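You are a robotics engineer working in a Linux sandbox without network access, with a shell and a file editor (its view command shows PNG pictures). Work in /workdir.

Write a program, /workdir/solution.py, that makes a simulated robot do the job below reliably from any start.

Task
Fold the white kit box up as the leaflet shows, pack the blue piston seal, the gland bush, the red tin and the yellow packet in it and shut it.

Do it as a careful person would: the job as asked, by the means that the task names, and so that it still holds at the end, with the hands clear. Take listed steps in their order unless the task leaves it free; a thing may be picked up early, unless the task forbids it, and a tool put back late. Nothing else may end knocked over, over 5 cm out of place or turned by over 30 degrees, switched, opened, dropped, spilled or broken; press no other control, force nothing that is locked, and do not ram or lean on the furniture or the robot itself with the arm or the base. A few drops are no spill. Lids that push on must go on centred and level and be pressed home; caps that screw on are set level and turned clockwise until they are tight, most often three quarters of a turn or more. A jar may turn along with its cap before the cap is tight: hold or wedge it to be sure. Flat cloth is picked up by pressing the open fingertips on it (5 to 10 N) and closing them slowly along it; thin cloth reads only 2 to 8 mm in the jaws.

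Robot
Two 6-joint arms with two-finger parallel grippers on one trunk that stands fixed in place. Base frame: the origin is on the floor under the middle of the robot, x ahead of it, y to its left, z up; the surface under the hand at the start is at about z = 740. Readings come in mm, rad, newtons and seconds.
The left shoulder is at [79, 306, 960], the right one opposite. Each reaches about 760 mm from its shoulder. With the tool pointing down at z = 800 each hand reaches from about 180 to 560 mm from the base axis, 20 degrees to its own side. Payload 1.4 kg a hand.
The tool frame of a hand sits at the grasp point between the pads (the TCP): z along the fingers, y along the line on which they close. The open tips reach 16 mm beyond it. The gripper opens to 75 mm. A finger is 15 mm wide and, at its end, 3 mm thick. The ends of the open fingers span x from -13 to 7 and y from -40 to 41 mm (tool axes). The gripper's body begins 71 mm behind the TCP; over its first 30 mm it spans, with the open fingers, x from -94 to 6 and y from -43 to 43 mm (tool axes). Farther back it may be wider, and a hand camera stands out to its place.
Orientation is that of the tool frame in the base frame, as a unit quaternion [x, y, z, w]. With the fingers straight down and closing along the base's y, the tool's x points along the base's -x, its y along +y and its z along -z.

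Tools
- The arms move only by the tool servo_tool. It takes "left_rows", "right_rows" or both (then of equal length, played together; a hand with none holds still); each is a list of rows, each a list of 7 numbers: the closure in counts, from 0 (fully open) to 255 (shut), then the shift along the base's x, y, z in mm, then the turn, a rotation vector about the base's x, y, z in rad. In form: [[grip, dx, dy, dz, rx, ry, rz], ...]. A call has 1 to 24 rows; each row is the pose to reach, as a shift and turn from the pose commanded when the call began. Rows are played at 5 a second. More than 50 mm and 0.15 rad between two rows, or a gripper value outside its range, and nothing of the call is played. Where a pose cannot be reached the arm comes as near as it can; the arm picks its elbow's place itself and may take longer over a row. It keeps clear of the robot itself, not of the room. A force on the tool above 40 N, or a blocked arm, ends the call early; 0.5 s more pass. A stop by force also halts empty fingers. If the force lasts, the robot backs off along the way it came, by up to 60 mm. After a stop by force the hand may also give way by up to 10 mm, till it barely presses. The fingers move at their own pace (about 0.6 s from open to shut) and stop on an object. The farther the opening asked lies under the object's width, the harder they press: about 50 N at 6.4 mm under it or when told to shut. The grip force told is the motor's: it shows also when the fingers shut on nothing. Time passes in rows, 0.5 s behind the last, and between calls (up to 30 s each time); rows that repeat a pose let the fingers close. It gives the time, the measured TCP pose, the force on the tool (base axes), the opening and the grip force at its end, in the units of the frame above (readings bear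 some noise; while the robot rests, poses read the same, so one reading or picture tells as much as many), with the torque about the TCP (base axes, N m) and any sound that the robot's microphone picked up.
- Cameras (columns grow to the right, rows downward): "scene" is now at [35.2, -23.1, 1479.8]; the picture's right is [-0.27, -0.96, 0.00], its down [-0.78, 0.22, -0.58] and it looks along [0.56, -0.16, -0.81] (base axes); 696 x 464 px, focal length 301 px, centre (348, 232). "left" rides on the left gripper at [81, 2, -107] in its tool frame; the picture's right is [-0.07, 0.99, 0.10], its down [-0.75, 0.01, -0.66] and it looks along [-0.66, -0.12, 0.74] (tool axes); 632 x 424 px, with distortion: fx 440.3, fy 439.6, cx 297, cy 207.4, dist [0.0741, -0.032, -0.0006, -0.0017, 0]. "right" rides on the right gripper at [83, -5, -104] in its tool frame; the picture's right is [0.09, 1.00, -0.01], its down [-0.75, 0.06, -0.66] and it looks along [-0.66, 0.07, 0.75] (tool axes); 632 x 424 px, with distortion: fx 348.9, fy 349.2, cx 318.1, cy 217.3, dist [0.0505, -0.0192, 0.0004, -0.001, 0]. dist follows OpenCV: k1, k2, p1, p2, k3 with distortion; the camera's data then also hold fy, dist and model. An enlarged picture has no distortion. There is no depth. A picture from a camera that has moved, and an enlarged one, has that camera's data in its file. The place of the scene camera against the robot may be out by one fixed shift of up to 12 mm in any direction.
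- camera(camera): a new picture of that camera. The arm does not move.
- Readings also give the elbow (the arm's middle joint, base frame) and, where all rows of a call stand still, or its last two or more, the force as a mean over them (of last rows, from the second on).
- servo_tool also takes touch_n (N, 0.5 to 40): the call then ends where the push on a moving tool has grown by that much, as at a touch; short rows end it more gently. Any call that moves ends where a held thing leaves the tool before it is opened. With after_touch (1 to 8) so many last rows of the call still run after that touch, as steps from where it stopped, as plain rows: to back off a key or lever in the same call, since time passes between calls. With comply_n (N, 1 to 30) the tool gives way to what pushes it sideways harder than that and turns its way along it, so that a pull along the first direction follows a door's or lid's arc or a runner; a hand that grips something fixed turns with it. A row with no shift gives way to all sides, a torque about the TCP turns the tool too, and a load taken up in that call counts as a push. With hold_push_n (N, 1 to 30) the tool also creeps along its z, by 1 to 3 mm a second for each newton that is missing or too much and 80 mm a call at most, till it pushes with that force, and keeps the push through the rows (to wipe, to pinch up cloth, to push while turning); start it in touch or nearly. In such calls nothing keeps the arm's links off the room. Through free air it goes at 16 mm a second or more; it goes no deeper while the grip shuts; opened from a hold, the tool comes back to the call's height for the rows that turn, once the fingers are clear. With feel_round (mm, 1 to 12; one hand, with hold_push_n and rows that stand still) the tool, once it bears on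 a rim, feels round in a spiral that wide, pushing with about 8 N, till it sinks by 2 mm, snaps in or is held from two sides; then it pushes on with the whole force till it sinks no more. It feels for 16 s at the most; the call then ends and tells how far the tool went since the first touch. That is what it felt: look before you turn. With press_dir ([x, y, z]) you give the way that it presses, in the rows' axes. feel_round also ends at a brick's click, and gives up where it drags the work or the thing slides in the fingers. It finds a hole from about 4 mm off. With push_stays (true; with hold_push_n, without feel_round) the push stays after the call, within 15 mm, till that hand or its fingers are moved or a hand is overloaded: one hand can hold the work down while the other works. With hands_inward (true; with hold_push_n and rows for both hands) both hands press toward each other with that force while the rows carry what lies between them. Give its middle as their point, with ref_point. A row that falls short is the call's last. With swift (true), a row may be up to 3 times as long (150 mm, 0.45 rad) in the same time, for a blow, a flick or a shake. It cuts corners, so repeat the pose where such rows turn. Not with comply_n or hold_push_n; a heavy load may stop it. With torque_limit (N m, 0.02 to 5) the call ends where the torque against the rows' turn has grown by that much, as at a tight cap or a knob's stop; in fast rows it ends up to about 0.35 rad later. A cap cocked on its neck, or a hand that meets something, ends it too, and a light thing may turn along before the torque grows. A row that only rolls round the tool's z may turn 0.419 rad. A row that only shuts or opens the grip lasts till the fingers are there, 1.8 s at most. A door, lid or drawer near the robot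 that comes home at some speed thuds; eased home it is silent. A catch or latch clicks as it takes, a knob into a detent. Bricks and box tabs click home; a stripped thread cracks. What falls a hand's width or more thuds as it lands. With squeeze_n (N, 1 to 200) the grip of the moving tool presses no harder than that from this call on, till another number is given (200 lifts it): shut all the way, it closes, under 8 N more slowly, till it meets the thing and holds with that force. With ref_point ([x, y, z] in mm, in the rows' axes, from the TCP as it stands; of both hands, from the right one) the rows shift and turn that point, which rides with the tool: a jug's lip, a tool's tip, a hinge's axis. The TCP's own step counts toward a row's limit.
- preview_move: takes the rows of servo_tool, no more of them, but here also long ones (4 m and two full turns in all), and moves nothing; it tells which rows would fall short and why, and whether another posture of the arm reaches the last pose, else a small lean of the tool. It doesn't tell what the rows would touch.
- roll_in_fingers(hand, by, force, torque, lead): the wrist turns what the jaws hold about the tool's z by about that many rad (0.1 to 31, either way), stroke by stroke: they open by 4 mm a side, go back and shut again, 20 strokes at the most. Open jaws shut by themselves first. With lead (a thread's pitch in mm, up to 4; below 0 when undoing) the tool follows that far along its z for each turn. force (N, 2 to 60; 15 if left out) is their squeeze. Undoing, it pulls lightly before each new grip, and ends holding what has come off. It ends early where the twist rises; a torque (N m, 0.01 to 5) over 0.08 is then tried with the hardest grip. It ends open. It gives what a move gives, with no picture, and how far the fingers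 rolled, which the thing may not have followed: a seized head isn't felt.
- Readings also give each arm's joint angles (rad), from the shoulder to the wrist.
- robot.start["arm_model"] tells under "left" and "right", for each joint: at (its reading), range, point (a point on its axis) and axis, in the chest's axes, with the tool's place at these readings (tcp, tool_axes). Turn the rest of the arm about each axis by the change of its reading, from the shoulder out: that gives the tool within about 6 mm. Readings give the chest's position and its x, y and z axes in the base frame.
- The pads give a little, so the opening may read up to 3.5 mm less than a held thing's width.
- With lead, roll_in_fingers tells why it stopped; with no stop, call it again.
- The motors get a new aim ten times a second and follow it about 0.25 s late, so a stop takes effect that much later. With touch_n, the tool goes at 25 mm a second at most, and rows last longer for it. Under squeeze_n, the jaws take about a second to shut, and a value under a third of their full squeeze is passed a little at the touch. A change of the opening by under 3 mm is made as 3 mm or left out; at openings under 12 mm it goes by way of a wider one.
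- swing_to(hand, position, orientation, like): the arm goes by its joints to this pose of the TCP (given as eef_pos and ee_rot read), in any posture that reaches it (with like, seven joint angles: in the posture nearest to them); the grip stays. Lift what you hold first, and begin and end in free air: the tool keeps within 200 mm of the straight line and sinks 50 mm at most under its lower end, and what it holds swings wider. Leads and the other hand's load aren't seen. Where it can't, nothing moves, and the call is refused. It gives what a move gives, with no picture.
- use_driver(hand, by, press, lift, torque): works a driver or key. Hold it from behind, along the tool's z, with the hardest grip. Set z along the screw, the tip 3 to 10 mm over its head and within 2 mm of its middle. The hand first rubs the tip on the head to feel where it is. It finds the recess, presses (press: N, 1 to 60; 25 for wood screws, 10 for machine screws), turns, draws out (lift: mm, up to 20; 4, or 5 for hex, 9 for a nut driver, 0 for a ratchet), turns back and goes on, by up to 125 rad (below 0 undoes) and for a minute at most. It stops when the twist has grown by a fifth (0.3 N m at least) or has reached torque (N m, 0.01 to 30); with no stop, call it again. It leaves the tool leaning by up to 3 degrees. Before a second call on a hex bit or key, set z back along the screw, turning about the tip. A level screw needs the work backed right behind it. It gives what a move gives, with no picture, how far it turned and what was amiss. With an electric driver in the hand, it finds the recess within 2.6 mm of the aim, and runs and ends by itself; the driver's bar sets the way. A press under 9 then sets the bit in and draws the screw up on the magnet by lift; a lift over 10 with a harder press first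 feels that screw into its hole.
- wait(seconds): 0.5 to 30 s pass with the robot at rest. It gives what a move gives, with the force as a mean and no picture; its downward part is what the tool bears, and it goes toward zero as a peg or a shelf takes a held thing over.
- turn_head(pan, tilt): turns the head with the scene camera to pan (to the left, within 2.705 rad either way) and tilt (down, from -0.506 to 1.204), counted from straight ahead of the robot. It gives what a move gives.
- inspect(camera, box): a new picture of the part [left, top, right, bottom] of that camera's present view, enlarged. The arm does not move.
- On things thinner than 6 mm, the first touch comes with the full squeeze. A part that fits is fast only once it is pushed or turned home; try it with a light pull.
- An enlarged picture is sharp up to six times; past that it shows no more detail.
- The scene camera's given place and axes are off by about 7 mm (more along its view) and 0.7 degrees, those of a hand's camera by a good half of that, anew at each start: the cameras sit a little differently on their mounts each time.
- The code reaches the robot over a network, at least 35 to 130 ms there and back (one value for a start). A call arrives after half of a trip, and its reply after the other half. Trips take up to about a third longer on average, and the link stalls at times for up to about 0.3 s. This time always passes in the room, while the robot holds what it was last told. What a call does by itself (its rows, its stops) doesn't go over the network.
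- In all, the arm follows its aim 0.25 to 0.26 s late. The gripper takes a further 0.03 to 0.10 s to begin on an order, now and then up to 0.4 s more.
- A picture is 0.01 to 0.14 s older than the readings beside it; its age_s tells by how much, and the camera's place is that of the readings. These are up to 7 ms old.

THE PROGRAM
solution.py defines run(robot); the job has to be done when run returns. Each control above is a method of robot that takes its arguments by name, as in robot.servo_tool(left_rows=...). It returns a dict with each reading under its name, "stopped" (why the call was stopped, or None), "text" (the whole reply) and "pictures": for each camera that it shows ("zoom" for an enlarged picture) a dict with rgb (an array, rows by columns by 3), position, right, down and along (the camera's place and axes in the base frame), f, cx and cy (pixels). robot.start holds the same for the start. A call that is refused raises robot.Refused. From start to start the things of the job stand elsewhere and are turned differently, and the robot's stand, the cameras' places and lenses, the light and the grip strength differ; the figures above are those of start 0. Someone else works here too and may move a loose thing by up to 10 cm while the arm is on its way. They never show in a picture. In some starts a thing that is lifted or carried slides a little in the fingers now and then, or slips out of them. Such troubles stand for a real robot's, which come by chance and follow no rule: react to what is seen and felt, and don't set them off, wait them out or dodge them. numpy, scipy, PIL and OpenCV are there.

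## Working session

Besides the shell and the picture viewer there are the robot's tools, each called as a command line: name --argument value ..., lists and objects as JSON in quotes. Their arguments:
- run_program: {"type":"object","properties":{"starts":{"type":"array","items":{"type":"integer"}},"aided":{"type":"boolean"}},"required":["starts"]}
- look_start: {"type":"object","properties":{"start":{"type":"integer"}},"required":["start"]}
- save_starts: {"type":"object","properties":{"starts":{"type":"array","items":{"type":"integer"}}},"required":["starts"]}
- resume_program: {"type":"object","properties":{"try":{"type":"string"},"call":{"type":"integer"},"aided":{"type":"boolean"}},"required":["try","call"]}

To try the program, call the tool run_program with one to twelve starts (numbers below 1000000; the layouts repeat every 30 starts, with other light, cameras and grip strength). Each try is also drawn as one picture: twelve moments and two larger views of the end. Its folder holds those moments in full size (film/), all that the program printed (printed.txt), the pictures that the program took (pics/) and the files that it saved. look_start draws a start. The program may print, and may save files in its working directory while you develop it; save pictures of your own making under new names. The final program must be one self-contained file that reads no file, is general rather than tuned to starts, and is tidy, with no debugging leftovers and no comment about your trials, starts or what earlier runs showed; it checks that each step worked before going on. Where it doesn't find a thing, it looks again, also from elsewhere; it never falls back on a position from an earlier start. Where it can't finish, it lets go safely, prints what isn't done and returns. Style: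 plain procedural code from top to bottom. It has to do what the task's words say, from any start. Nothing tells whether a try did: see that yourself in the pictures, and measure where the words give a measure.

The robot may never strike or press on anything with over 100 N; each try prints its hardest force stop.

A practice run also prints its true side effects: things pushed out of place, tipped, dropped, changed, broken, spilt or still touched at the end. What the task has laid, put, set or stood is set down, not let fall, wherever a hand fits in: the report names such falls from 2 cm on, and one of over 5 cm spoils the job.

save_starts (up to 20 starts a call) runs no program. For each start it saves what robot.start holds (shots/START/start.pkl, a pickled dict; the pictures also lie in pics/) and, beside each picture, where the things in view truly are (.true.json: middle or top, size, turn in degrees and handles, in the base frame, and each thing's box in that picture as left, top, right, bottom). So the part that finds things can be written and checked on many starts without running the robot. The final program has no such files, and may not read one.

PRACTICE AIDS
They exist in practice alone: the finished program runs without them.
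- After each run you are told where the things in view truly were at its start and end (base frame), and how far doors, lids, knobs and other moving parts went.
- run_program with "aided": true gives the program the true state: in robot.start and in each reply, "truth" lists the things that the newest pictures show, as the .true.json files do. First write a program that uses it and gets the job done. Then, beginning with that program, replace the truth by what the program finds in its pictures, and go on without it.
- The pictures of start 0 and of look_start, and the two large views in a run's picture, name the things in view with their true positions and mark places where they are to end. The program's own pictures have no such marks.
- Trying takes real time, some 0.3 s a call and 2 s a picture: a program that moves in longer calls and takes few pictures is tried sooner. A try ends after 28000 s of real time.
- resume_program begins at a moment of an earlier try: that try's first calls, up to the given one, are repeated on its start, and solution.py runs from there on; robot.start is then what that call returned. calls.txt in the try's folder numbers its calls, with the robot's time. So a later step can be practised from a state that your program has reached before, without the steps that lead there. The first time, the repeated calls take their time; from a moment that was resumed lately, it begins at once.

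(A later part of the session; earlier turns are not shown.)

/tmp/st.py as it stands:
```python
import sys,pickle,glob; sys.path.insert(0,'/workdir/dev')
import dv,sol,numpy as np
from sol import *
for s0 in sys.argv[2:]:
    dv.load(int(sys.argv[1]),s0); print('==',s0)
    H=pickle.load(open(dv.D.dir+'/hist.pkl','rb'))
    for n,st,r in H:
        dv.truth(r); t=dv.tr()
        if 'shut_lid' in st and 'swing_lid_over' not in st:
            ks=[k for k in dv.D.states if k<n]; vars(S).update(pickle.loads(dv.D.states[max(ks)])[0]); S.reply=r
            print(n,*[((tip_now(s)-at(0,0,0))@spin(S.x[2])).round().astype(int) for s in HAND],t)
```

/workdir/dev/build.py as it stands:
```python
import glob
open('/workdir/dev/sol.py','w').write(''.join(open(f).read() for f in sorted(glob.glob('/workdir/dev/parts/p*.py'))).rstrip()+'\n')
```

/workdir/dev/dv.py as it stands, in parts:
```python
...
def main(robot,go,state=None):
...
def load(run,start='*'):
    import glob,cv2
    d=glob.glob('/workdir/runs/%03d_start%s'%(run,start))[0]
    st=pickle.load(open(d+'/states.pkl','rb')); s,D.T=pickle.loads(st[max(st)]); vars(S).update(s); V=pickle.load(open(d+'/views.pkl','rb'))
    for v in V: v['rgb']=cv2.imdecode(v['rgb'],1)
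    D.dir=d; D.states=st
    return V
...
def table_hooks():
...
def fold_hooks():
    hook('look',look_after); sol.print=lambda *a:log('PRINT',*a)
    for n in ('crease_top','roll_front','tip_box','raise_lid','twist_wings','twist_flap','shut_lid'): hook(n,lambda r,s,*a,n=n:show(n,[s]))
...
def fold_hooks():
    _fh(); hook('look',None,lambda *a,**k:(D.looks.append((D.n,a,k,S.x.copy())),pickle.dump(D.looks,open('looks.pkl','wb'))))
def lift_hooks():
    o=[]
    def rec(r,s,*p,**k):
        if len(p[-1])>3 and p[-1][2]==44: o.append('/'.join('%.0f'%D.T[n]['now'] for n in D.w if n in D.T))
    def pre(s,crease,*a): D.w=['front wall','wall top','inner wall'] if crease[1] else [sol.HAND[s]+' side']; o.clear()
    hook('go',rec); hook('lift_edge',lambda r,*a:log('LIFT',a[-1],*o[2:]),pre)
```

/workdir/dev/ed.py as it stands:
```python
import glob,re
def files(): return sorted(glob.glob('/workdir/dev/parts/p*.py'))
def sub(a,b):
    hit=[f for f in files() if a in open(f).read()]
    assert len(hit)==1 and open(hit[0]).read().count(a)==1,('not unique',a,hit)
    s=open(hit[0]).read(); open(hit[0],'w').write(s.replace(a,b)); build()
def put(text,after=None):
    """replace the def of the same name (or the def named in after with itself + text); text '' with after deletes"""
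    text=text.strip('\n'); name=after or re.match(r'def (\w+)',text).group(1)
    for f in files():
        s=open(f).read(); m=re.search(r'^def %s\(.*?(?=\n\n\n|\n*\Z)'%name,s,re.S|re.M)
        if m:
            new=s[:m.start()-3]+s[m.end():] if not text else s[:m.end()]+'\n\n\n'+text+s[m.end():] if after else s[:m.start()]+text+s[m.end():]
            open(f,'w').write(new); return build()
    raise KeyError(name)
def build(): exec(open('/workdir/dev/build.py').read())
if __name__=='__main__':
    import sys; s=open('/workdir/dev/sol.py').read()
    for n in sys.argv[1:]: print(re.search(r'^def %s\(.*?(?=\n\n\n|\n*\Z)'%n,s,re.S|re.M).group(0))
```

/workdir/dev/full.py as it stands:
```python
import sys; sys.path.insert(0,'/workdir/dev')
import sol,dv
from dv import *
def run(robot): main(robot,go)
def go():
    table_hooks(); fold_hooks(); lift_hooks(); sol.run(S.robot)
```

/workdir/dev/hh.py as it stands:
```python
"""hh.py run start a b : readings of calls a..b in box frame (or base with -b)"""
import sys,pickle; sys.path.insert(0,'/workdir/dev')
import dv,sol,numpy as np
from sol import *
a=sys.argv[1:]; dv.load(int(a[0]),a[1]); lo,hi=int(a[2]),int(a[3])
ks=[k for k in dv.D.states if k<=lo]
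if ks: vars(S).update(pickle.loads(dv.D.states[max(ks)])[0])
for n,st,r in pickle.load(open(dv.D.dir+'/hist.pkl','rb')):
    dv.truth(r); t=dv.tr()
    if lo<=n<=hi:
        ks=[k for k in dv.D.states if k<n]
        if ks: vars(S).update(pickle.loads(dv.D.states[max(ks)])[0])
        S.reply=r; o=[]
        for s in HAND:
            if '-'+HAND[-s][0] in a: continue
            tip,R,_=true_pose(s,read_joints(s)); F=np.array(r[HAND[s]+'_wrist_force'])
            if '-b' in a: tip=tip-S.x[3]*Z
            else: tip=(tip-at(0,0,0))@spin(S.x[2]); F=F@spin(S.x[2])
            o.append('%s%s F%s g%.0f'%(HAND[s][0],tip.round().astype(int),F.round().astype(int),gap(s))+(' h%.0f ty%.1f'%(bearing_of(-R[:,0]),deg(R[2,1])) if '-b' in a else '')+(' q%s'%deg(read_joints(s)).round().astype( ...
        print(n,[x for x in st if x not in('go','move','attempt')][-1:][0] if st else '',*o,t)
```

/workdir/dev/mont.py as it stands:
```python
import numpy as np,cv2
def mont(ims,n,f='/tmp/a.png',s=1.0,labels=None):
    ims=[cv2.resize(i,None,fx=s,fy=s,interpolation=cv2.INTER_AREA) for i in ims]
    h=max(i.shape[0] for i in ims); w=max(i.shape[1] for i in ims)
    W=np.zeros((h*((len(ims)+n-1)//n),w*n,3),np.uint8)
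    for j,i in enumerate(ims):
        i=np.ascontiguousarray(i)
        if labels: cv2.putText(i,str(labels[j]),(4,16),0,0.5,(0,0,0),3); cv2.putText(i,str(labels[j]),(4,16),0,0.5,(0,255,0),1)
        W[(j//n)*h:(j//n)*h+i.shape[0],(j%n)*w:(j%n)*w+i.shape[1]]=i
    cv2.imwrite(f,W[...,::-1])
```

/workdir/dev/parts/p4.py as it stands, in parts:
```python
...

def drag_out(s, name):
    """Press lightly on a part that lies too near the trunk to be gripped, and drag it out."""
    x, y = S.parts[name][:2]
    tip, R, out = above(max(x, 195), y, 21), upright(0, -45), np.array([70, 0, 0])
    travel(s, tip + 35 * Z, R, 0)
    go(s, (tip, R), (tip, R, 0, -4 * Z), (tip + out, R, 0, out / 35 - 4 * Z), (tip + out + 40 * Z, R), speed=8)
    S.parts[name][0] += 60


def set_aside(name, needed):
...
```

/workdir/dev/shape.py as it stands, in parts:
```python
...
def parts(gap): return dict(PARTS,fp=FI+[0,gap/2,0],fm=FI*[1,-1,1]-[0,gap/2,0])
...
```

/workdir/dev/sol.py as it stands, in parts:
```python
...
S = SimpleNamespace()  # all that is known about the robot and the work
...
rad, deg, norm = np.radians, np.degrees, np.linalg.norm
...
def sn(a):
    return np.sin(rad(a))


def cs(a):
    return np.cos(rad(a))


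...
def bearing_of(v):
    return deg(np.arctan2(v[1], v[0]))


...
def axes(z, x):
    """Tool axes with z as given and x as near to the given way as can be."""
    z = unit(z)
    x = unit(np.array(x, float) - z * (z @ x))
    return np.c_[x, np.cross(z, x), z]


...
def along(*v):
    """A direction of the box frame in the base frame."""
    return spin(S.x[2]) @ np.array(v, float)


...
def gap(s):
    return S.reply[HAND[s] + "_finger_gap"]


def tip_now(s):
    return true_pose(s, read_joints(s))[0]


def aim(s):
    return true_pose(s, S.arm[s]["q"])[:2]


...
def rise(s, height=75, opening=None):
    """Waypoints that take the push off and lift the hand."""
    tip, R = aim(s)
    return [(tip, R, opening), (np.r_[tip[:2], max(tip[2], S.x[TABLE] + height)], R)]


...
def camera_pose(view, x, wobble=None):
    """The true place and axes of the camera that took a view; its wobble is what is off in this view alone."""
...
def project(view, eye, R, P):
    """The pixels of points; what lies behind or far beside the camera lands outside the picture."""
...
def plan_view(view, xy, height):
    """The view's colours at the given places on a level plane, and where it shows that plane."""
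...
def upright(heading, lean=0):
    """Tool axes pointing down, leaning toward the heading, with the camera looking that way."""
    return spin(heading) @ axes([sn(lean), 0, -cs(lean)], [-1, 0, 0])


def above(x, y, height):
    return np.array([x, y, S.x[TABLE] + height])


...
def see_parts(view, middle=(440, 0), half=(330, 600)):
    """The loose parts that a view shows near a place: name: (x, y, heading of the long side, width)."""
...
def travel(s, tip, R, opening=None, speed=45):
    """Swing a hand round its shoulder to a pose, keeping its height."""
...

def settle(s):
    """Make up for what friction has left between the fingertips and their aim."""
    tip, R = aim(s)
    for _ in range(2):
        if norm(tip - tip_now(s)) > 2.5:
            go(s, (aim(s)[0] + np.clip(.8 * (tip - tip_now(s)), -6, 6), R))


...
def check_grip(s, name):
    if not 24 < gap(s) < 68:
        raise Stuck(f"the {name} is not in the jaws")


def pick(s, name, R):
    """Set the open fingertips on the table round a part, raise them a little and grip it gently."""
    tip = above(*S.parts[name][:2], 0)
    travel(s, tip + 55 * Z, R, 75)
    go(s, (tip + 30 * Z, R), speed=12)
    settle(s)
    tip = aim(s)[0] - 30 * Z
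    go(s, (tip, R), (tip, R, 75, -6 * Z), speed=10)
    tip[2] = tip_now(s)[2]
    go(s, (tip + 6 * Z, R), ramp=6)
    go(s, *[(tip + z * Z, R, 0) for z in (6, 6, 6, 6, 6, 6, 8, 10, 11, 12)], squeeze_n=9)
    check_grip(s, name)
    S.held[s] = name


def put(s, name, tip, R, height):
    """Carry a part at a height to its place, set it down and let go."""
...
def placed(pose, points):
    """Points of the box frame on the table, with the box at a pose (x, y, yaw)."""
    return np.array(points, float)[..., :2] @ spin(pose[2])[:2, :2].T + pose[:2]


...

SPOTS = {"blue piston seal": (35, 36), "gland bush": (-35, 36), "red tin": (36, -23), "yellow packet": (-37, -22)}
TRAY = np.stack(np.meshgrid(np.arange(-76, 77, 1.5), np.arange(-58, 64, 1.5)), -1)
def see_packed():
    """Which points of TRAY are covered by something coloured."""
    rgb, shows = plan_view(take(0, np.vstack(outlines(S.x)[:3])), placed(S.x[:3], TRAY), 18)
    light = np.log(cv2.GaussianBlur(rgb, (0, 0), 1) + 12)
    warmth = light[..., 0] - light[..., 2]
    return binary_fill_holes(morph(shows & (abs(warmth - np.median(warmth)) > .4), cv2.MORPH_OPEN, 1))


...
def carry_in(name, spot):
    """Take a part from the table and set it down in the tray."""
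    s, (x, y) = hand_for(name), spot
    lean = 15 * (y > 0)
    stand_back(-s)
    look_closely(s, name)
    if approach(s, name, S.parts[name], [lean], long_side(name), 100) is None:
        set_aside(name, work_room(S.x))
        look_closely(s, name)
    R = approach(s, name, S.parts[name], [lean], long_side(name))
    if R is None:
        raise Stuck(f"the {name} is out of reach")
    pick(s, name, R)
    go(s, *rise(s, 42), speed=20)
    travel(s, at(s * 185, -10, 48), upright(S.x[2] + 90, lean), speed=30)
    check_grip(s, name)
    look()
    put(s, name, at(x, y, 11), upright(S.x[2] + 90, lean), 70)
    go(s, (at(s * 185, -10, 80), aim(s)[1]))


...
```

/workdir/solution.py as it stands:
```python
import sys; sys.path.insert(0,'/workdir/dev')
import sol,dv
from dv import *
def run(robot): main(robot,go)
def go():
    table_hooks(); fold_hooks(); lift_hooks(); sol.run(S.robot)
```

```bash
cd /workdir && grep -n "close g\|place\|calibrate" runs/085_start20/log.txt | cut -c1-150; python3 dev/hh.py 85 20 56 70 -b -r | cut -c1-70; python3 dev/hh.py 85 3 688 700 -b -l | cut -c1-70; cat > dev/vp.py <<'E'
"""vp.py name run start n ... : draw part estimate on hand views"""
import sys,pickle; sys.path.insert(0,'/workdir/dev')
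import dv,sol,numpy as np,cv2
from sol import *
from mont import mont
name=[k for k in SPOTS if k[0]==sys.argv[1]][0]; ims=[]
for a in sys.argv[2:]:
    run,start,n=map(int,a.split(',')); V=dv.load(run,start); v=[v for v in V if v['n']<=n and v['side']][-1]; S.x=v['x']
    t=v['T'][name]['centre']; p=see_parts(v,t[:2],(140,140)).get(name); print(v['n'],t,p); im=v['rgb'].copy()
    if p is not None:
        for z in (0,18):
            for u in project(v,*camera_pose(v,S.x),np.array([above(p[0]+23*cs(k),p[1]+23*sn(k),z) for k in range(0,360,15)])): cv2.circle(im,tuple(u.astype(int).tolist()),1,(255,0,0),-1)
    ims.append(im)
mont(ims,3,s=.8)
E
python3 dev/vp.py g 85,20,62 85,20,92 85,3,692
```

```text
2:6 place [ 440. -110.  -99.] [('y', [5.0, -3.0], 1.3), ('b', [7.0, -4.0], 0.8), ('r', [9.0, -2.0], 1.1), ('g', [1.0, 0.0], 1.2)]
6:58 close g [-12.8  -8.6] [174.56, 19.18, 0.69, 0.71, 39.46, 0.78, 1.89]
9:85 place [ 440. -110.  -99.] [('y', [-1.0, -4.0], 0.8), ('b', [-1.0, -5.0], 0.8), ('r', [1.0, -3.0], 1.1), ('g', [-7.0, 0.0], 0.6)]
10:90 close g [-3.1 -9.4] [180.0, 19.36, 0.75, 0.77, 38.75, 0.8, 1.8]
13:115 place [ 440. -110.  -99.] [('y', [-1.0, -4.0], 1.0), ('b', [-1.0, -5.0], 0.8), ('r', [1.0, -3.0], 1.0), ('g', [-7.0, -1.0], 1.4)]
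14:120 close g [-2.5 -6.9] [180.0, 19.35, 0.82, 0.75, 38.75, 0.79, 1.9]
17:145 place [ 440. -110.  -99.] [('y', [-1.0, -3.0], 0.8), ('b', [-1.0, -5.0], 0.8), ('r', [1.0, -3.0], 1.1), ('g', [-7.0, -2.0], 0.8)]
18:150 close g [-2.5 -4.4] [0.0, 19.47, 0.87, 0.77, 38.75, 0.79, 2.03]
27:257 calibrate t219 [-4.2 -3.5 -0.6  1.4]
75:759 close g [-6.5 -1.2] [167.91, 20.92, 0.73, 0.8, 39.9, 0.82, 1.66]
57 travel r[ 467 -263   92] F[-4 -1  0] g74 h4 ty-0.2 [472, -26, -118,
60 travel r[ 523 -264   69] F[4 0 0] g74 h4 ty-0.1 [472, -26, -118, 0]
62 pick r[ 521 -265   42] F[0 0 1] g74 h4 ty-0.1 [472, -26, -118, 0] 
64 settle r[ 523 -265   43] F[0 1 1] g74 h4 ty-0.0 [472, -26, -118, 0]
66 pick r[ 515 -267    1] F[3 0 6] g74 h4 ty-0.2 [472, -26, -118, 0] 
68 pick r[ 516 -267    2] F[2 1 3] g74 h4 ty-0.2 [472, -26, -118, 0] 
70 pick r[ 520 -267    7] F[ 0  0 -1] g0 h4 ty-0.1 [472, -26, -118, 0]
689 travel l[455 189  94] F[-4  1  0] g75 h-16 ty0.3 [340, -59, -91, 0
692 travel l[601 145  55] F[-5  1 -1] g75 h-15 ty-0.3 [340, -59, -91, 
694 pick l[601 146  30] F[ 0 -1  2] g75 h-15 ty-0.3 [340, -59, -91, 0]
696 pick l[597 147  -3] F[ 1 -2 10] g75 h-15 ty-0.1 [340, -59, -91, 0]
698 pick l[598 147  -2] F[-2  1  1] g75 h-15 ty-0.1 [340, -59, -91, 0]
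700 pick l[594 147   1] F[ 1  0 -2] g0 h-16 ty-0.3 [340, -59, -91, 0] 
58 [535.0, -256.0, 756.0] [ 523.1 -263.5   90.    19.1    0.7    0.7   40.     0.8    1.8]
90 [557.0, -258.0, 756.0] [ 547.6 -267.4    0.    19.4    0.7    0.8   38.7    0.8    1.8]
690 [606.0, 157.0, 740.0] [601.2 146.3 150.3  21.2   0.8   0.8  42.    0.8   1.4]
```

View /tmp/a.png

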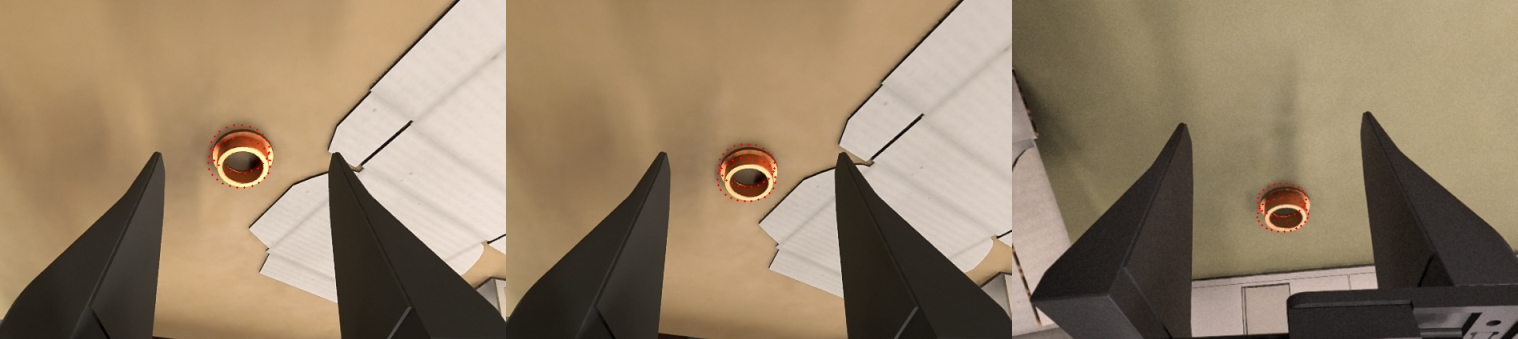

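```bash
cd /workdir && python3 - <<'E'
import sys; sys.path.insert(0,'/workdir/dev')
from ed import *
put('''
def pick(s, name, R):
    """Set the open fingertips on the table round a part, raise them a little and grip it gently."""
    goal = above(*S.parts[name][:2] - 2 * R[:2, 0], 0)
    travel(s, goal + 55 * Z, R, 75)
    go(s, (goal + 30 * Z, R), speed=12)
    tip = settle(s) - 30 * Z
    go(s, (tip, R), (tip, R, 75, -6 * Z), speed=10)
    goal[2] = tip_now(s)[2] + 4
    go(s, (goal + 3 * Z, R), ramp=6)
    tip = settle(s, goal)
    go(s, *[(tip + z * Z, R, 0) for z in (0, 0, 0, 0, 0, 0, 1, 2, 3, 4)], squeeze_n=9)
    check_grip(s, name)
    S.held[s] = name
''')
put('''
def settle(s, goal=None):
    """Make up for what friction has left between the fingertips and their goal, and give the new aim."""
    tip, R = aim(s)
    goal = tip if goal is None else goal
    for _ in range(2):
        if norm(goal - tip_now(s)) > 2.5:
            tip = tip + np.clip(.8 * (goal - tip_now(s)), -6, 6)
            go(s, (tip, R))
    return tip
''')
sub('''    settle(s)
    go(s, (aim(s)[0] - 24 * Z, R), (aim(s)[0] - 24 * Z, R, 0, -2.5 * Z), speed=8)
''','''    down = settle(s) - 24 * Z
    go(s, (down, R), (down, R, 0, -2.5 * Z), speed=8)
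''')
sub('''    settle(s)
    go(s, *[(aim(s)[0] - back * way + up * Z, R)''','''    tip = settle(s)
    go(s, *[(tip - back * way + up * Z, R)''')
E
cat > dev/res.py <<'E'
"""res.py run_start call 'code' : write a resume wrapper"""
import sys
open('/workdir/solution.py','w').write(f"""import sys; sys.path.insert(0,'/workdir/dev')
import sol,dv
from dv import *
def run(robot): main(robot,go,('{sys.argv[1]}',{sys.argv[2]}))
def go():
    table_hooks(); fold_hooks(); lift_hooks(); exec({sys.argv[3]!r},vars(sol))
""")
E
python3 dev/res.py 085_start14 804 'pack("yellow packet"); shut_box(-1)'
```

```text
(no output)
```

resume_program --try "085_start14" --call 804 --aided true

```text
start 14: the program ran to its end; ended at 1326 s after 622 calls; force stops 0; side effects: none; picture: runs/086_start14/film.png
truly, at the start (base frame, mm): white kit box middle [331.0, 111.0, 741.0], turned -123.0 degrees; blue piston seal middle [339.0, -203.0, 749.0], turned 74.0 degrees; white kit box inside top [332.0, 110.0, 743.0], turned -123.0 degrees; gland bush middle [321.0, 300.0, 749.0], turned 29.0 degrees; red tin middle [272.0, -127.0, 749.0], turned 7.0 degrees; yellow packet middle [195.0, 356.0, 750.0], turned -120.0 degrees; white kit box right side middle [271.0, 19.0, 741.0], turned to 0.0 degrees (shut 90.0, open 0.0); white kit box right back ear middle [352.0, -33.0, 741.0], turned to 0.0 degrees (shut 90.0, open 0.0); white kit box right front ear middle [188.0, 73.0, 741.0], turned to -0.0 degrees (shut 90.0, open 0.0); white kit box back wall middle [412.0, 58.0, 742.0], turned to 0.0 degrees (shut 90.0, open 0.0); white kit box right lid wing middle [437.0, -76.0, 741.0], turned to 0.0 degrees (shut 90.0, open 0.0); white kit box front wall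 middle [249.0, 164.0, 741.0], turned to 0.0 degrees (shut 90.0, open 0.0); white kit box left front ear middle [306.0, 256.0, 741.0], turned to -0.0 degrees (shut 90.0, open 0.0); white kit box wall top middle [228.0, 178.0, 741.0], turned to 0.0 degrees (shut 90.0, open 0.0); white kit box lid middle [489.0, 9.0, 741.0], turned to -0.0 degrees (shut 90.0, open 0.0); white kit box inner wall middle [206.0, 191.0, 741.0], turned to 0.0 degrees (shut 90.0, open 0.0)
truly, at the end (base frame, mm): white kit box middle [350.0, -84.0, 741.0], turned -90.0 degrees; blue piston seal middle [375.0, -118.0, 752.0], turned 56.0 degrees; white kit box inside top [351.0, -84.0, 743.0], turned -90.0 degrees; gland bush middle [378.0, -50.0, 752.0], turned -15.0 degrees; red tin middle [319.0, -120.0, 752.0], turned -18.0 degrees; yellow packet middle [193.0, 356.0, 750.0], turned -120.0 degrees; white kit box right side middle [350.0, -170.0, 764.0], turned to 89.4 degrees (shut 90.0, open 0.0); white kit box right front ear middle [279.0, -142.0, 764.0], turned to 89.6 degrees (shut 90.0, open 0.0); white kit box wall top middle [279.0, -84.0, 787.0], turned to 83.9 degrees (shut 90.0, open 0.0); white kit box right back ear middle [421.0, -144.0, 764.0], turned to 88.8 degrees (shut 90.0, open 0.0); white kit box inner wall middle [282.0, -84.0, 765.0], turned to 95.1 degrees (shut 90.0, open 0.0); white kit box front wall middle [275.0, -84.0, 764.0], turned to 89.4 degrees (shut 90.0, open 0.0); white kit box right lid wing middle [510.0, -164.0, 822.0], turned to 92.8 degrees (shut 90.0, open 0.0); white kit box back wall middle [442.0, -83.0, 754.0], turned to 34.8 degrees (shut 90.0, open 0.0); white kit box left side middle [349.0, 3.0, 764.0], turned to 89.2 degrees (shut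 90.0, open 0.0); white kit box left front ear middle [278.0, -26.0, 764.0], turned to 89.6 degrees (shut 90.0, open 0.0)
truly, parts that move: white kit box right side turns from 90 (shut) to 0 (open) degrees: 0 at the start, 0 to 161 on the way, 89.4 at the end; white kit box right back ear turns from 90 (shut) to 0 (open) degrees: 0 at the start, -78.7 to 172 on the way, 88.8 at the end; white kit box right front ear turns from 90 (shut) to 0 (open) degrees: -0 at the start, -78.7 to 172 on the way, 89.6 at the end; white kit box back wall turns from 90 (shut) to 0 (open) degrees: 0 at the start, -1.1 to 85.6 on the way, 34.8 at the end; white kit box right lid wing turns from 90 (shut) to 0 (open) degrees: 0 at the start, 0 to 172 on the way, 92.8 at the end; white kit box front wall turns from 90 (shut) to 0 (open) degrees: 0 at the start, 0 to 90.6 on the way, 89.4 at the end; white kit box left front ear turns from 90 (shut) to 0 (open) degrees: -0 at the start, -78.2 to 172 on the way, 89.6 at the end; white kit box wall top turns from 90 (shut) to 0 (open) degrees: 0 at the start, -0.1 to 98.1 on the way, 83.9 at the end
```

```bash
cd /workdir && head -14 runs/086_start14/log.txt | cut -c1-150; python3 dev/hh.py 86 14 830 880 -b -l | cut -c1-60 | head -16
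```

```text
817 close y [-13.   41.8] [61.19, 48.15, 1.01, 0.23, 49.18, 0.97, 1.39]
822 close y [-0.7 -0. ] [62.24, 47.87, 1.01, 0.25, 48.9, 0.97, 1.42]
838 close y [-59.6  -0.6] [62.02, 49.15, 1.04, 0.21, 48.81, 0.97, 1.47]
854 close y [-59.7  -0. ] [61.39, 46.76, 1.06, 0.25, 49.08, 0.98, 1.69]
870 close y [-60.5  -0.1] [61.39, 47.04, 1.04, 0.23, 48.98, 0.98, 1.57]
PRINT carry_in: the yellow packet is out of reach
883 look t792 0.79 [-3.5  9.6  1.2]
908 place [430.   0. -96.] [('y', [-17.0, -6.0], 2.5)]
921 close y [ 6.7 12. ] [62.24, 46.45, 0.92, 0.22, 48.5, 0.98, 1.37]
926 close y [ 0.4 -0.6] [62.24, 47.03, 0.97, 0.23, 48.85, 0.97, 1.34]
942 close y [-59.5  -0.5] [61.7, 46.92, 0.98, 0.22, 48.85, 0.96, 1.21]
958 close y [-60.  -0.] [62.1, 47.5, 0.97, 0.23, 48.67, 0.97, 1.24]
974 close y [-60.2  -0.3] [60.95, 46.65, 0.98, 0.25, 48.81, 0.97, 1.45]
PRINT carry_in: the yellow packet is out of reach
830 travel l[239 353  73] F[2 0 0] g75 h62 ty0.4 [350, -84, 
833 look_closely l[239 353  73] F[1 1 0] g75 h62 ty0.4 [350,
835 travel l[221 369  70] F[ 3  1 -2] g75 h-17 ty1.3 [350, -
837 travel l[201 376  70] F[2 1 0] g75 h-28 ty-0.1 [350, -84
840 travel l[197 362  54] F[-2  0  0] g0 h0 ty0.3 [350, -84,
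842 drag_out l[264 360  60] F[ 3  0 -2] g0 h0 ty0.0 [350, -8
844 look_closely l[262 359  68] F[ 1  1 -1] g0 h0 ty0.1 [350
846 travel l[239 351  73] F[ 1  1 -1] g75 h62 ty0.2 [350, -8
849 look_closely l[238 351  73] F[ 1  0 -1] g75 h62 ty0.2 [3
851 travel l[220 370  71] F[2 1 0] g75 h-16 ty1.5 [350, -84,
853 travel l[200 373  70] F[2 0 0] g75 h-28 ty-0.1 [350, -84
856 travel l[197 360  54] F[-2  1  0] g0 h0 ty0.1 [350, -84,
858 drag_out l[262 359  60] F[ 1  0 -1] g0 h0 ty-0.1 [350, -
860 look_closely l[263 359  69] F[ 1  0 -1] g0 h0 ty-0.0 [35
862 travel l[239 353  72] F[1 0 0] g75 h61 ty0.5 [350, -84, 
865 look_closely l[238 353  72] F[1 1 0] g75 h61 ty0.5 [350,
```

```bash
cd /workdir && python3 - <<'E'
import sys; sys.path.insert(0,'/workdir/dev')
from ed import *
put('''
def drag_out(s, name):
    """Work the shut fingers in behind a part that lies too near the trunk to be gripped, and sweep it out."""
    y, R = S.parts[name][1], axes([-sn(38), 0, -cs(38)], [0, s, 0])
    travel(s, above(200, y - s * 52, 55), R, 0)
    go(s, *[(above(x, y + s * past, z), R) for x, past, z in [
        (172, -52, 30), (172, -52, 7), (172, 0, 7), (230, 20, 7), (220, 20, 50)]], speed=10)
    S.parts[name][:2] += 50, s * 20
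''')
E
sed -i 's/drag_out/sweep_out/g' dev/parts/p4.py; python3 dev/build.py
python3 dev/res.py 085_start14 804 'carry_in("yellow packet",(-37,-25)); shut_box(-1)'
```

```text
(no output)
```

resume_program --try "085_start14" --call 804 --aided true

```text
start 14: the program ran to its end; ended at 854 s after 165 calls; force stops 0; side effects: none; picture: runs/087_start14/film.png
truly, at the start (base frame, mm): white kit box middle [331.0, 111.0, 741.0], turned -123.0 degrees; blue piston seal middle [339.0, -203.0, 749.0], turned 74.0 degrees; white kit box inside top [332.0, 110.0, 743.0], turned -123.0 degrees; gland bush middle [321.0, 300.0, 749.0], turned 29.0 degrees; red tin middle [272.0, -127.0, 749.0], turned 7.0 degrees; yellow packet middle [195.0, 356.0, 750.0], turned -120.0 degrees; white kit box right side middle [271.0, 19.0, 741.0], turned to 0.0 degrees (shut 90.0, open 0.0); white kit box right back ear middle [352.0, -33.0, 741.0], turned to 0.0 degrees (shut 90.0, open 0.0); white kit box right front ear middle [188.0, 73.0, 741.0], turned to -0.0 degrees (shut 90.0, open 0.0); white kit box back wall middle [412.0, 58.0, 742.0], turned to 0.0 degrees (shut 90.0, open 0.0); white kit box right lid wing middle [437.0, -76.0, 741.0], turned to 0.0 degrees (shut 90.0, open 0.0); white kit box front wall middle [249.0, 164.0, 741.0], turned to 0.0 degrees (shut 90.0, open 0.0); white kit box left front ear middle [306.0, 256.0, 741.0], turned to -0.0 degrees (shut 90.0, open 0.0); white kit box wall top middle [228.0, 178.0, 741.0], turned to 0.0 degrees (shut 90.0, open 0.0); white kit box lid middle [489.0, 9.0, 741.0], turned to -0.0 degrees (shut 90.0, open 0.0); white kit box inner wall middle [206.0, 191.0, 741.0], turned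 to 0.0 degrees (shut 90.0, open 0.0)
truly, at the end (base frame, mm): white kit box middle [343.0, -79.0, 741.0], turned -91.0 degrees; red tin middle [312.0, -115.0, 752.0], turned -18.0 degrees; yellow packet middle [311.0, -38.0, 753.0], turned 179.0 degrees; white kit box left lid wing middle [348.0, 2.0, 776.0], turned to 92.7 degrees (shut 90.0, open 0.0); white kit box left side middle [344.0, 7.0, 764.0], turned to 89.2 degrees (shut 90.0, open 0.0); white kit box right side middle [342.0, -166.0, 764.0], turned to 89.4 degrees (shut 90.0, open 0.0); white kit box right lid wing middle [346.0, -161.0, 776.0], turned to 92.5 degrees (shut 90.0, open 0.0); white kit box left front ear middle [273.0, -20.0, 764.0], turned to 89.6 degrees (shut 90.0, open 0.0); white kit box right front ear middle [272.0, -137.0, 764.0], turned to 89.6 degrees (shut 90.0, open 0.0); white kit box lid middle [351.0, -80.0, 793.0], turned to 87.9 degrees (shut 90.0, open 0.0); white kit box lid flap middle [281.0, -79.0, 781.0], turned to 90.0 degrees (shut 90.0, open 0.0); white kit box wall top middle [272.0, -79.0, 787.0], turned to 83.9 degrees (shut 90.0, open 0.0); white kit box inner wall middle [276.0, -79.0, 765.0], turned to 95.1 degrees (shut 90.0, open 0.0); white kit box front wall middle [269.0, -79.0, 764.0], turned to 89.4 degrees (shut 90.0, open 0.0); white kit box back wall middle [419.0, -80.0, 764.0], turned to 86.7 degrees (shut 90.0, open 0.0)
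truly, parts that move: white kit box right side turns from 90 (shut) to 0 (open) degrees: 0 at the start, 0 to 89.4 on the way, 89.4 at the end; white kit box right back ear turns from 90 (shut) to 0 (open) degrees: 0 at the start, 0 to 90.1 on the way, 89.3 at the end; white kit box right front ear turns from 90 (shut) to 0 (open) degrees: -0 at the start, -0 to 89.6 on the way, 89.6 at the end; white kit box back wall turns from 90 (shut) to 0 (open) degrees: 0 at the start, 0 to 90.5 on the way, 86.7 at the end; white kit box right lid wing turns from 90 (shut) to 0 (open) degrees: 0 at the start, 0 to 92.8 on the way, 92.5 at the end; white kit box front wall turns from 90 (shut) to 0 (open) degrees: 0 at the start, 0 to 89.4 on the way, 89.4 at the end; white kit box left front ear turns from 90 (shut) to 0 (open) degrees: -0 at the start, -0 to 89.6 on the way, 89.6 at the end; white kit box wall top turns from 90 (shut) to 0 (open) degrees: 0 at the start, 0 to 83.9 on the way, 83.9 at the end
```

```bash
cd /workdir && head -24 runs/087_start14/log.txt | cut -c1-150; python3 /tmp/st.py 87 14
```

```text
814 close y [-13.3  41.7] [61.7, 51.31, 0.98, 0.18, 48.93, 0.98, 1.5]
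819 close y [-0.4 -0.1] [61.93, 46.51, 0.97, 0.22, 48.75, 0.97, 1.38]
837 close y [  6.8 -46.1] [61.7, 45.6, 0.96, 0.27, 48.6, 0.98, 1.58]
855 pick t760 [350, -84, -90, 0] L89 R89 LF90 RF90 LB89 RB89 F89 T84 I95 B35 LW93 RW93 Fl61 | l e[ 1 -5  0] F[0 1 0] g44
867 put [ 312.   316.  -176.3] [ 321.  307. -178.]
872 close y [ 2.8 -0.1] [3.37, 48.93, 0.78, 0.18, 48.89, 0.98, 1.22]
888 pick t784 [350, -84, -90, 0]  | l e[-1  2  0] F[0 0 0] g44
893 look t787 0.81 [-3.5  9.5  1.3]
909 put [ 320.7  -38.  -178.7] [315. -42. 180.]
914 look t799 0.77 [-3.1  9.5  1.3] B32/35
964 shut_lid t851 [343, -79, -91, 0] B87 Lid88 Fl90 | l e[-2  5  3] F[ 1 -1 -1] g65
969 end real164 t854 [343, -79, -91, 0] 
== 14
938 [-22 -58 101] [165  42 109] [350, -80, -91, 0] 
940 [-22 -58 101] [-16  81  35] [349, -80, -91, 0] B90
942 [-22 -52  98] [-16  81  35] [348, -80, -90, 0] Lid64
944 [-24 -41  89] [-16  77  34] [348, -80, -91, 0] Lid66 Fl80
946 [-27 -31  79] [-16  75  34] [347, -79, -91, 0] Lid70 Fl111
948 [-27 -32  72] [-16  76  34] [347, -79, -91, 0] Lid75
950 [-27 -34  65] [-16  76  34] [347, -79, -91, 0] B89 Lid79
952 [-28 -35  53] [-16  76  34] [348, -79, -91, 0] Lid85
954 [-24 -39  57] [-16  81  35] [348, -79, -91, 0] Fl110
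956 [-23 -43  57] [-16  80  35] [343, -78, -91, 0] B87 Lid88 Fl90
958 [-24 -42  56] [-15  76  34] [343, -78, -91, 0] 
960 [-26 -45  54] [-15  74  34] [343, -78, -91, 0] 
962 [-26 -44  53] [160 117 150] [343, -78, -91, 0] 
964 [-22 -46 133] [161 116 151] [343, -79, -91, 0] 
```

```bash
cd /workdir && python3 dev/hh.py 87 14 874 909 -l | cut -c1-60; python3 - <<'E'
import sys; sys.path.insert(0,'/workdir/dev')
from ed import *
put('''
def put(s, name, tip, R, height, shove=0):
    """Carry a part at a height to its place, lower it, shove it along by so much, set it down and let go."""
    go(s, *rise(s, height), speed=20)
    travel(s, above(*tip[:2], height), R, speed=30)
    check_grip(s, name)
    go(s, (tip + 24 * Z, R), speed=15)
    down = settle(s) - 22 * Z
    go(s, (down, R), (down + shove, R), speed=8)
    down = settle(s, tip + shove + 2 * Z) - 2 * Z
    go(s, *[(down, R, 0, -2.5 * Z)] * 2)
    check_grip(s, name)
    go(s, *[(down, R, min(75, gap(s) + 14))] * 3, squeeze_n=200)
    del S.held[s]
    go(s, *rise(s, 75), speed=20)
    S.parts[name] = np.array([*tip[:2], bearing_of(R[:, 0])])
''')
sub("upright(S.x[2] + 90, lean), 70)","upright(S.x[2] + 90, lean), 70, along(0, 7 * (y < 0), 0))")
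sub('''(36, -23), "yellow packet": (-37, -22)}''','''(36, -24), "yellow packet": (-37, -23)}''')
E
python3 dev/res.py 085_start3 823 'pack("yellow packet"); shut_box(-1)'
```

```text
874 travel l[-388  -20   54] F[ 0 -1  0] g75 [350, -84, -90,
876 pick l[-388  -23   29] F[0 0 2] g75 [350, -84, -90, 0] 
878 settle l[-387  -24   30] F[-1 -2  1] g75 [350, -84, -90,
880 settle l[-386  -17   31] F[ 0 -2  1] g75 [350, -84, -90,
882 pick l[-386  -20    4] F[ 0  0 11] g75 [350, -84, -90, 0
884 pick l[-388  -23    8] F[ 0  3 -2] g75 [350, -84, -90, 0
886 settle l[-387  -20    8] F[-1 -1  0] g75 [350, -84, -90,
888 pick l[-386  -17   15] F[ 0  0 -1] g44 [350, -84, -90, 0
890 carry_in l[-386  -18   42] F[ 0 -1 -2] g44 [350, -84, -9
892 travel l[-180   -7   49] F[-2 -2  0] g44 [350, -84, -90,
895 put l[-184  -11   70] F[-1 -1 -1] g44 [350, -84, -90, 0]
897 travel l[-35 -27  70] F[-4 -4  0] g44 [350, -84, -90, 0]
899 put l[-36 -28  35] F[0 0 1] g44 [349, -84, -90, 0] 
901 settle l[-39 -25  33] F[-1 -2 -1] g44 [349, -84, -90, 0]
903 settle l[-36 -23  37] F[-3 -2  0] g44 [349, -84, -90, 0]
905 put l[-40 -26   8] F[0 1 2] g44 [349, -84, -90, 0] 
907 put l[-39 -26   8] F[0 1 0] g58 [349, -84, -90, 0] 
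909 put l[-37 -23  75] F[ 0 -1 -1] g58 [349, -84, -90, 0] 
```

resume_program --try "085_start3" --call 823 --aided true

```text
start 3: the program ran to its end; ended at 838 s after 114 calls; force stops 0; side effects: sk grease was dropped, not set down; gland bush was let fall 3 cm into its place; picture: runs/088_start3/film.png
truly, at the start (base frame, mm): white kit box middle [428.0, -78.0, 732.0], turned -111.0 degrees; blue piston seal middle [380.0, -400.0, 739.0], turned 100.0 degrees; white kit box inside top [429.0, -78.0, 733.0], turned -111.0 degrees; gland bush middle [646.0, 59.0, 740.0], turned -36.0 degrees; red tin middle [365.0, -248.0, 739.0], turned 91.0 degrees; yellow packet middle [439.0, 130.0, 739.0], turned -179.0 degrees; white kit box right front ear middle [296.0, -144.0, 732.0], turned to -0.0 degrees (shut 90.0, open 0.0); white kit box right side middle [388.0, -179.0, 732.0], turned to 0.0 degrees (shut 90.0, open 0.0); white kit box right back ear middle [478.0, -214.0, 732.0], turned to 0.0 degrees (shut 90.0, open 0.0); white kit box front wall middle [337.0, -43.0, 732.0], turned to -0.0 degrees (shut 90.0, open 0.0); white kit box wall top middle [313.0, -33.0, 732.0], turned to -0.0 degrees (shut 90.0, open 0.0); white kit box inner wall middle [289.0, -24.0, 732.0], turned to -0.0 degrees (shut 90.0, open 0.0); white kit box back wall middle [518.0, -112.0, 732.0], turned to -0.0 degrees (shut 90.0, open 0.0); white kit box right lid wing middle [570.0, -239.0, 732.0], turned to 0.0 degrees (shut 90.0, open 0.0); white kit box lid middle [603.0, -145.0, 732.0], turned to 0.0 degrees (shut 90.0, open 0.0); white kit box left front ear middle [374.0, 60.0, 732.0], turned to -0.0 degrees (shut 90.0, open 0.0)
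truly, at the end (base frame, mm): white kit box middle [320.0, -62.0, 732.0], turned -92.0 degrees; white kit box inside top [322.0, -62.0, 733.0], turned -92.0 degrees; red tin middle [327.0, -212.0, 739.0], turned 121.0 degrees; white kit box right side middle [317.0, -149.0, 755.0], turned to 89.7 degrees (shut 90.0, open 0.0); white kit box left side middle [324.0, 24.0, 755.0], turned to 89.7 degrees (shut 90.0, open 0.0); white kit box right lid wing middle [321.0, -144.0, 759.0], turned to 92.9 degrees (shut 90.0, open 0.0); white kit box left lid wing middle [328.0, 19.0, 759.0], turned to 92.3 degrees (shut 90.0, open 0.0); white kit box left front ear middle [252.0, -2.0, 755.0], turned to 89.6 degrees (shut 90.0, open 0.0); white kit box right front ear middle [247.0, -118.0, 755.0], turned to 89.6 degrees (shut 90.0, open 0.0); white kit box lid middle [327.0, -63.0, 776.0], turned to 93.6 degrees (shut 90.0, open 0.0); white kit box wall top middle [249.0, -60.0, 777.0], turned to 83.2 degrees (shut 90.0, open 0.0); white kit box lid flap middle [258.0, -60.0, 757.0], turned to 86.0 degrees (shut 90.0, open 0.0); white kit box inner wall middle [253.0, -60.0, 756.0], turned to 95.9 degrees (shut 90.0, open 0.0); white kit box front wall middle [246.0, -59.0, 755.0], turned to 89.4 degrees (shut 90.0, open 0.0); white kit box back wall middle [395.0, -65.0, 755.0], turned to 87.2 degrees (shut 90.0, open 0.0)
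truly, parts that move: white kit box right front ear turns from 90 (shut) to 0 (open) degrees: -0 at the start, -78.9 to 172 on the way, 89.6 at the end; white kit box right side turns from 90 (shut) to 0 (open) degrees: 0 at the start, 0 to 161.2 on the way, 89.7 at the end; white kit box right back ear turns from 90 (shut) to 0 (open) degrees: 0 at the start, -78.9 to 172 on the way, 89.4 at the end; white kit box front wall turns from 90 (shut) to 0 (open) degrees: -0 at the start, -0 to 90.6 on the way, 89.4 at the end; white kit box wall top turns from 90 (shut) to 0 (open) degrees: -0 at the start, -0 to 87.7 on the way, 83.2 at the end; white kit box inner wall turns from 90 (shut) to 0 (open) degrees: -0 at the start, -1.4 to 109.7 on the way, 95.9 at the end; white kit box back wall turns from 90 (shut) to 0 (open) degrees: -0 at the start, -1.1 to 90.5 on the way, 87.2 at the end; white kit box right lid wing turns from 90 (shut) to 0 (open) degrees: 0 at the start, 0 to 172 on the way, 92.9 at the end
```

```bash
cd /workdir && head -24 runs/088_start3/log.txt | cut -c1-150; python3 /tmp/st.py 88 3
```

```text
833 close y [ 2.2 -2.2] [168.69, 41.21, 0.74, 0.18, 44.13, 0.97, 1.86]
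849 pick t764 [340, -61, -91, 0] L90 R90 LF90 RF90 LB89 RB89 F89 T83 I96 B35 LW92 RW93 Fl61 | l e[ 0 -6 -4] F[0 1 2] g41
854 look t767 0.81 [ 0.6 -2.8 -1.5]
874 put [313.2 -25.6 177.5] [306. -27. 179.]
880 look t782 0.77 [ 1.3 -2.8 -1.3] B34/35
SHORT 925 ['shut_lid'] l row 3: the arm would meet the other arm; short by 9.0 mm and 0.035 rad; no clear posture r
SHORT 926 ['shut_lid'] l row 3: the arm would meet the other arm; short by 9.0 mm and 0.035 rad; no clear posture r
932 shut_lid t834 [320, -62, -92, 0] B90 Lid94 Fl86 | l e[1 2 3] F[ 0  0 -1] g65
NOTE 934 heard: thud
937 end real146 t838 [320, -62, -92, 0] 
== 3
904 [-22 -56 105] [165  41 108] [338, -61, -90, 0] 
906 [-21 -57 105] [-17  86  36] [322, -61, -92, 0] B90 Lid56
908 [-21 -55  98] [-17  86  36] [322, -61, -92, 0] Lid63 Fl65
910 [-21 -43  89] [-18  84  35] [321, -61, -92, 0] Fl102
912 [-20 -38  83] [-18  83  35] [322, -61, -93, 0] Lid68 Fl113
914 [-19 -38  78] [-19  83  35] [322, -61, -93, 0] B88 Lid73
916 [-19 -39  71] [-20  81  34] [322, -61, -93, 0] Lid78
918 [-19 -40  60] [-19  80  34] [322, -62, -93, 0] Lid85
920 [-20 -43  60] [-16  91  36] [323, -63, -92, 0] 
922 [-22 -49  53] [-15  87  35] [321, -63, -92, 0] Lid90 Fl89
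924 [-23 -51  49] [-15  83  35] [320, -62, -92, 0] B90 Lid92
928 [-24 -51  48] [-15  82  35] [320, -62, -92, 0] 
930 [-24 -51  48] [160 114 150] [320, -62, -92, 0] 
932 [-19 -49 133] [161 114 151] [320, -62, -92, 0] Fl86
```

```bash
cd /workdir && sed -n '/^658/,/^823/p' runs/085_start3/log.txt | cut -c1-140; python3 - <<'E'
import sys,pickle,glob; sys.path.insert(0,'/workdir/dev')
import dv,sol,numpy as np
from sol import *
from mont import mont
V=dv.load(85,3); ims=[]
for v in V:
    if 630<v['n']<886 and not v['side'] and 'fit' not in v and v['f']>500:
        S.x=v['x']; sol.take=lambda *a:v; m=see_packed(); print(v['n'],m.sum(),end='; ')
        rgb,sh=plan_view(v,placed(S.x[:3],TRAY),18); ims.append(np.vstack([rgb.astype(np.uint8),np.dstack([m*255,m*255,sh*120]).astype(np.uint8)]))
mont(ims,8,s=1.5)
E
```

```text
658 look t614 0.82 [ 0.9 -3.1 -1.4]
672 put [369.4 -98.3 177.6] [368. -97. 116.]
685 close g [-4.6 -3. ] [153.43, 21.17, 0.75, 0.84, 41.93, 0.8, 1.49]
690 close g [ 0.2 -0.8] [153.43, 21.17, 0.76, 0.87, 41.37, 0.78, 1.71]
PRINT carry_in: the gland bush is not in the jaws
713 look t660 0.80 [ 0.8 -3.1 -1.4]
715 place [ 440. -110. -102.] [('g', [1.0, -9.0], 1.4)]
720 close g [-2.5  4.4] [0.0, 21.54, 0.74, 0.89, 43.75, 0.79, 1.65]
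725 close g [-2.  -3.6] [148.39, 21.53, 0.76, 0.7, 43.32, 0.79, 1.35]
737 pick t680 [340, -59, -91, 0]  | l e[-1 -4 -6] F[0 0 1] g40
753 put [476.  284.  177.8] [478. 290. -22.]
758 close g [5.6 1.9] [180.0, 20.94, 0.69, 1.35, 38.75, 0.82, 3.31]
770 pick t704 [340, -59, -91, 0]  | l e[ 0 -7 -6] F[0 0 2] g49
775 look t707 0.82 [ 0.8 -3.1 -1.4]
STOP 785 stopped in row 4 (left hand): the held thing left the tool; the commanded pose is now the measured one
PRINT carry_in: the gland bush is not in the jaws
801 look t728 0.80 [ 0.3 -2.7 -1.5]
808 close r [-3.1  1.2] [90.0, 7.29, 1.24, 0.26, 47.5, 0.8, 2.63]
818 pick t742 [340, -61, -91, 0]  | r e[-2 -4 -1] F[0 0 1] g46
823 look t745 0.82 [ 0.5 -2.8 -1.5]
632 0; 675 1045; 676 1045; 714 1046; 802 1888; 803 1888; 840 2597; 841 2596; 882 3597; 
```

View /tmp/a.png

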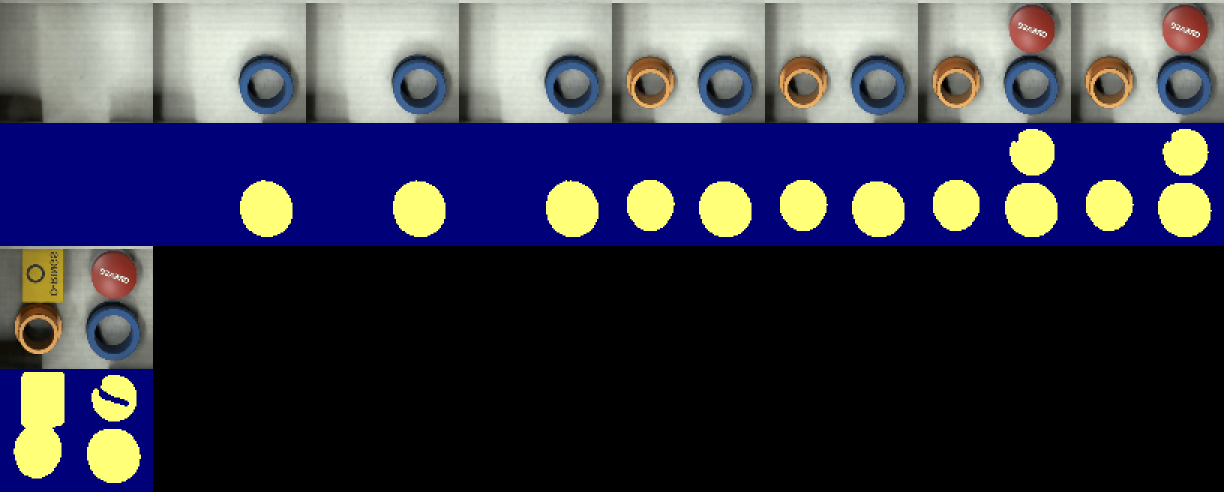

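```bash
cd /workdir && python3 - <<'E'
import sys; sys.path.insert(0,'/workdir/dev')
from ed import *
sub("goal[2] = tip_now(s)[2] + 4\n    go(s, (goal + 3 * Z, R), ramp=6)","goal[2] = tip_now(s)[2] + 7\n    go(s, (goal + 2 * Z, R), ramp=6)")
sub("(0, 0, 0, 0, 0, 0, 1, 2, 3, 4)","(0, 0, 0, 0, 0, 0, 0, 1, 2, 3)")
E
cp dev/full.py solution.py
```

```text
(no output)
```

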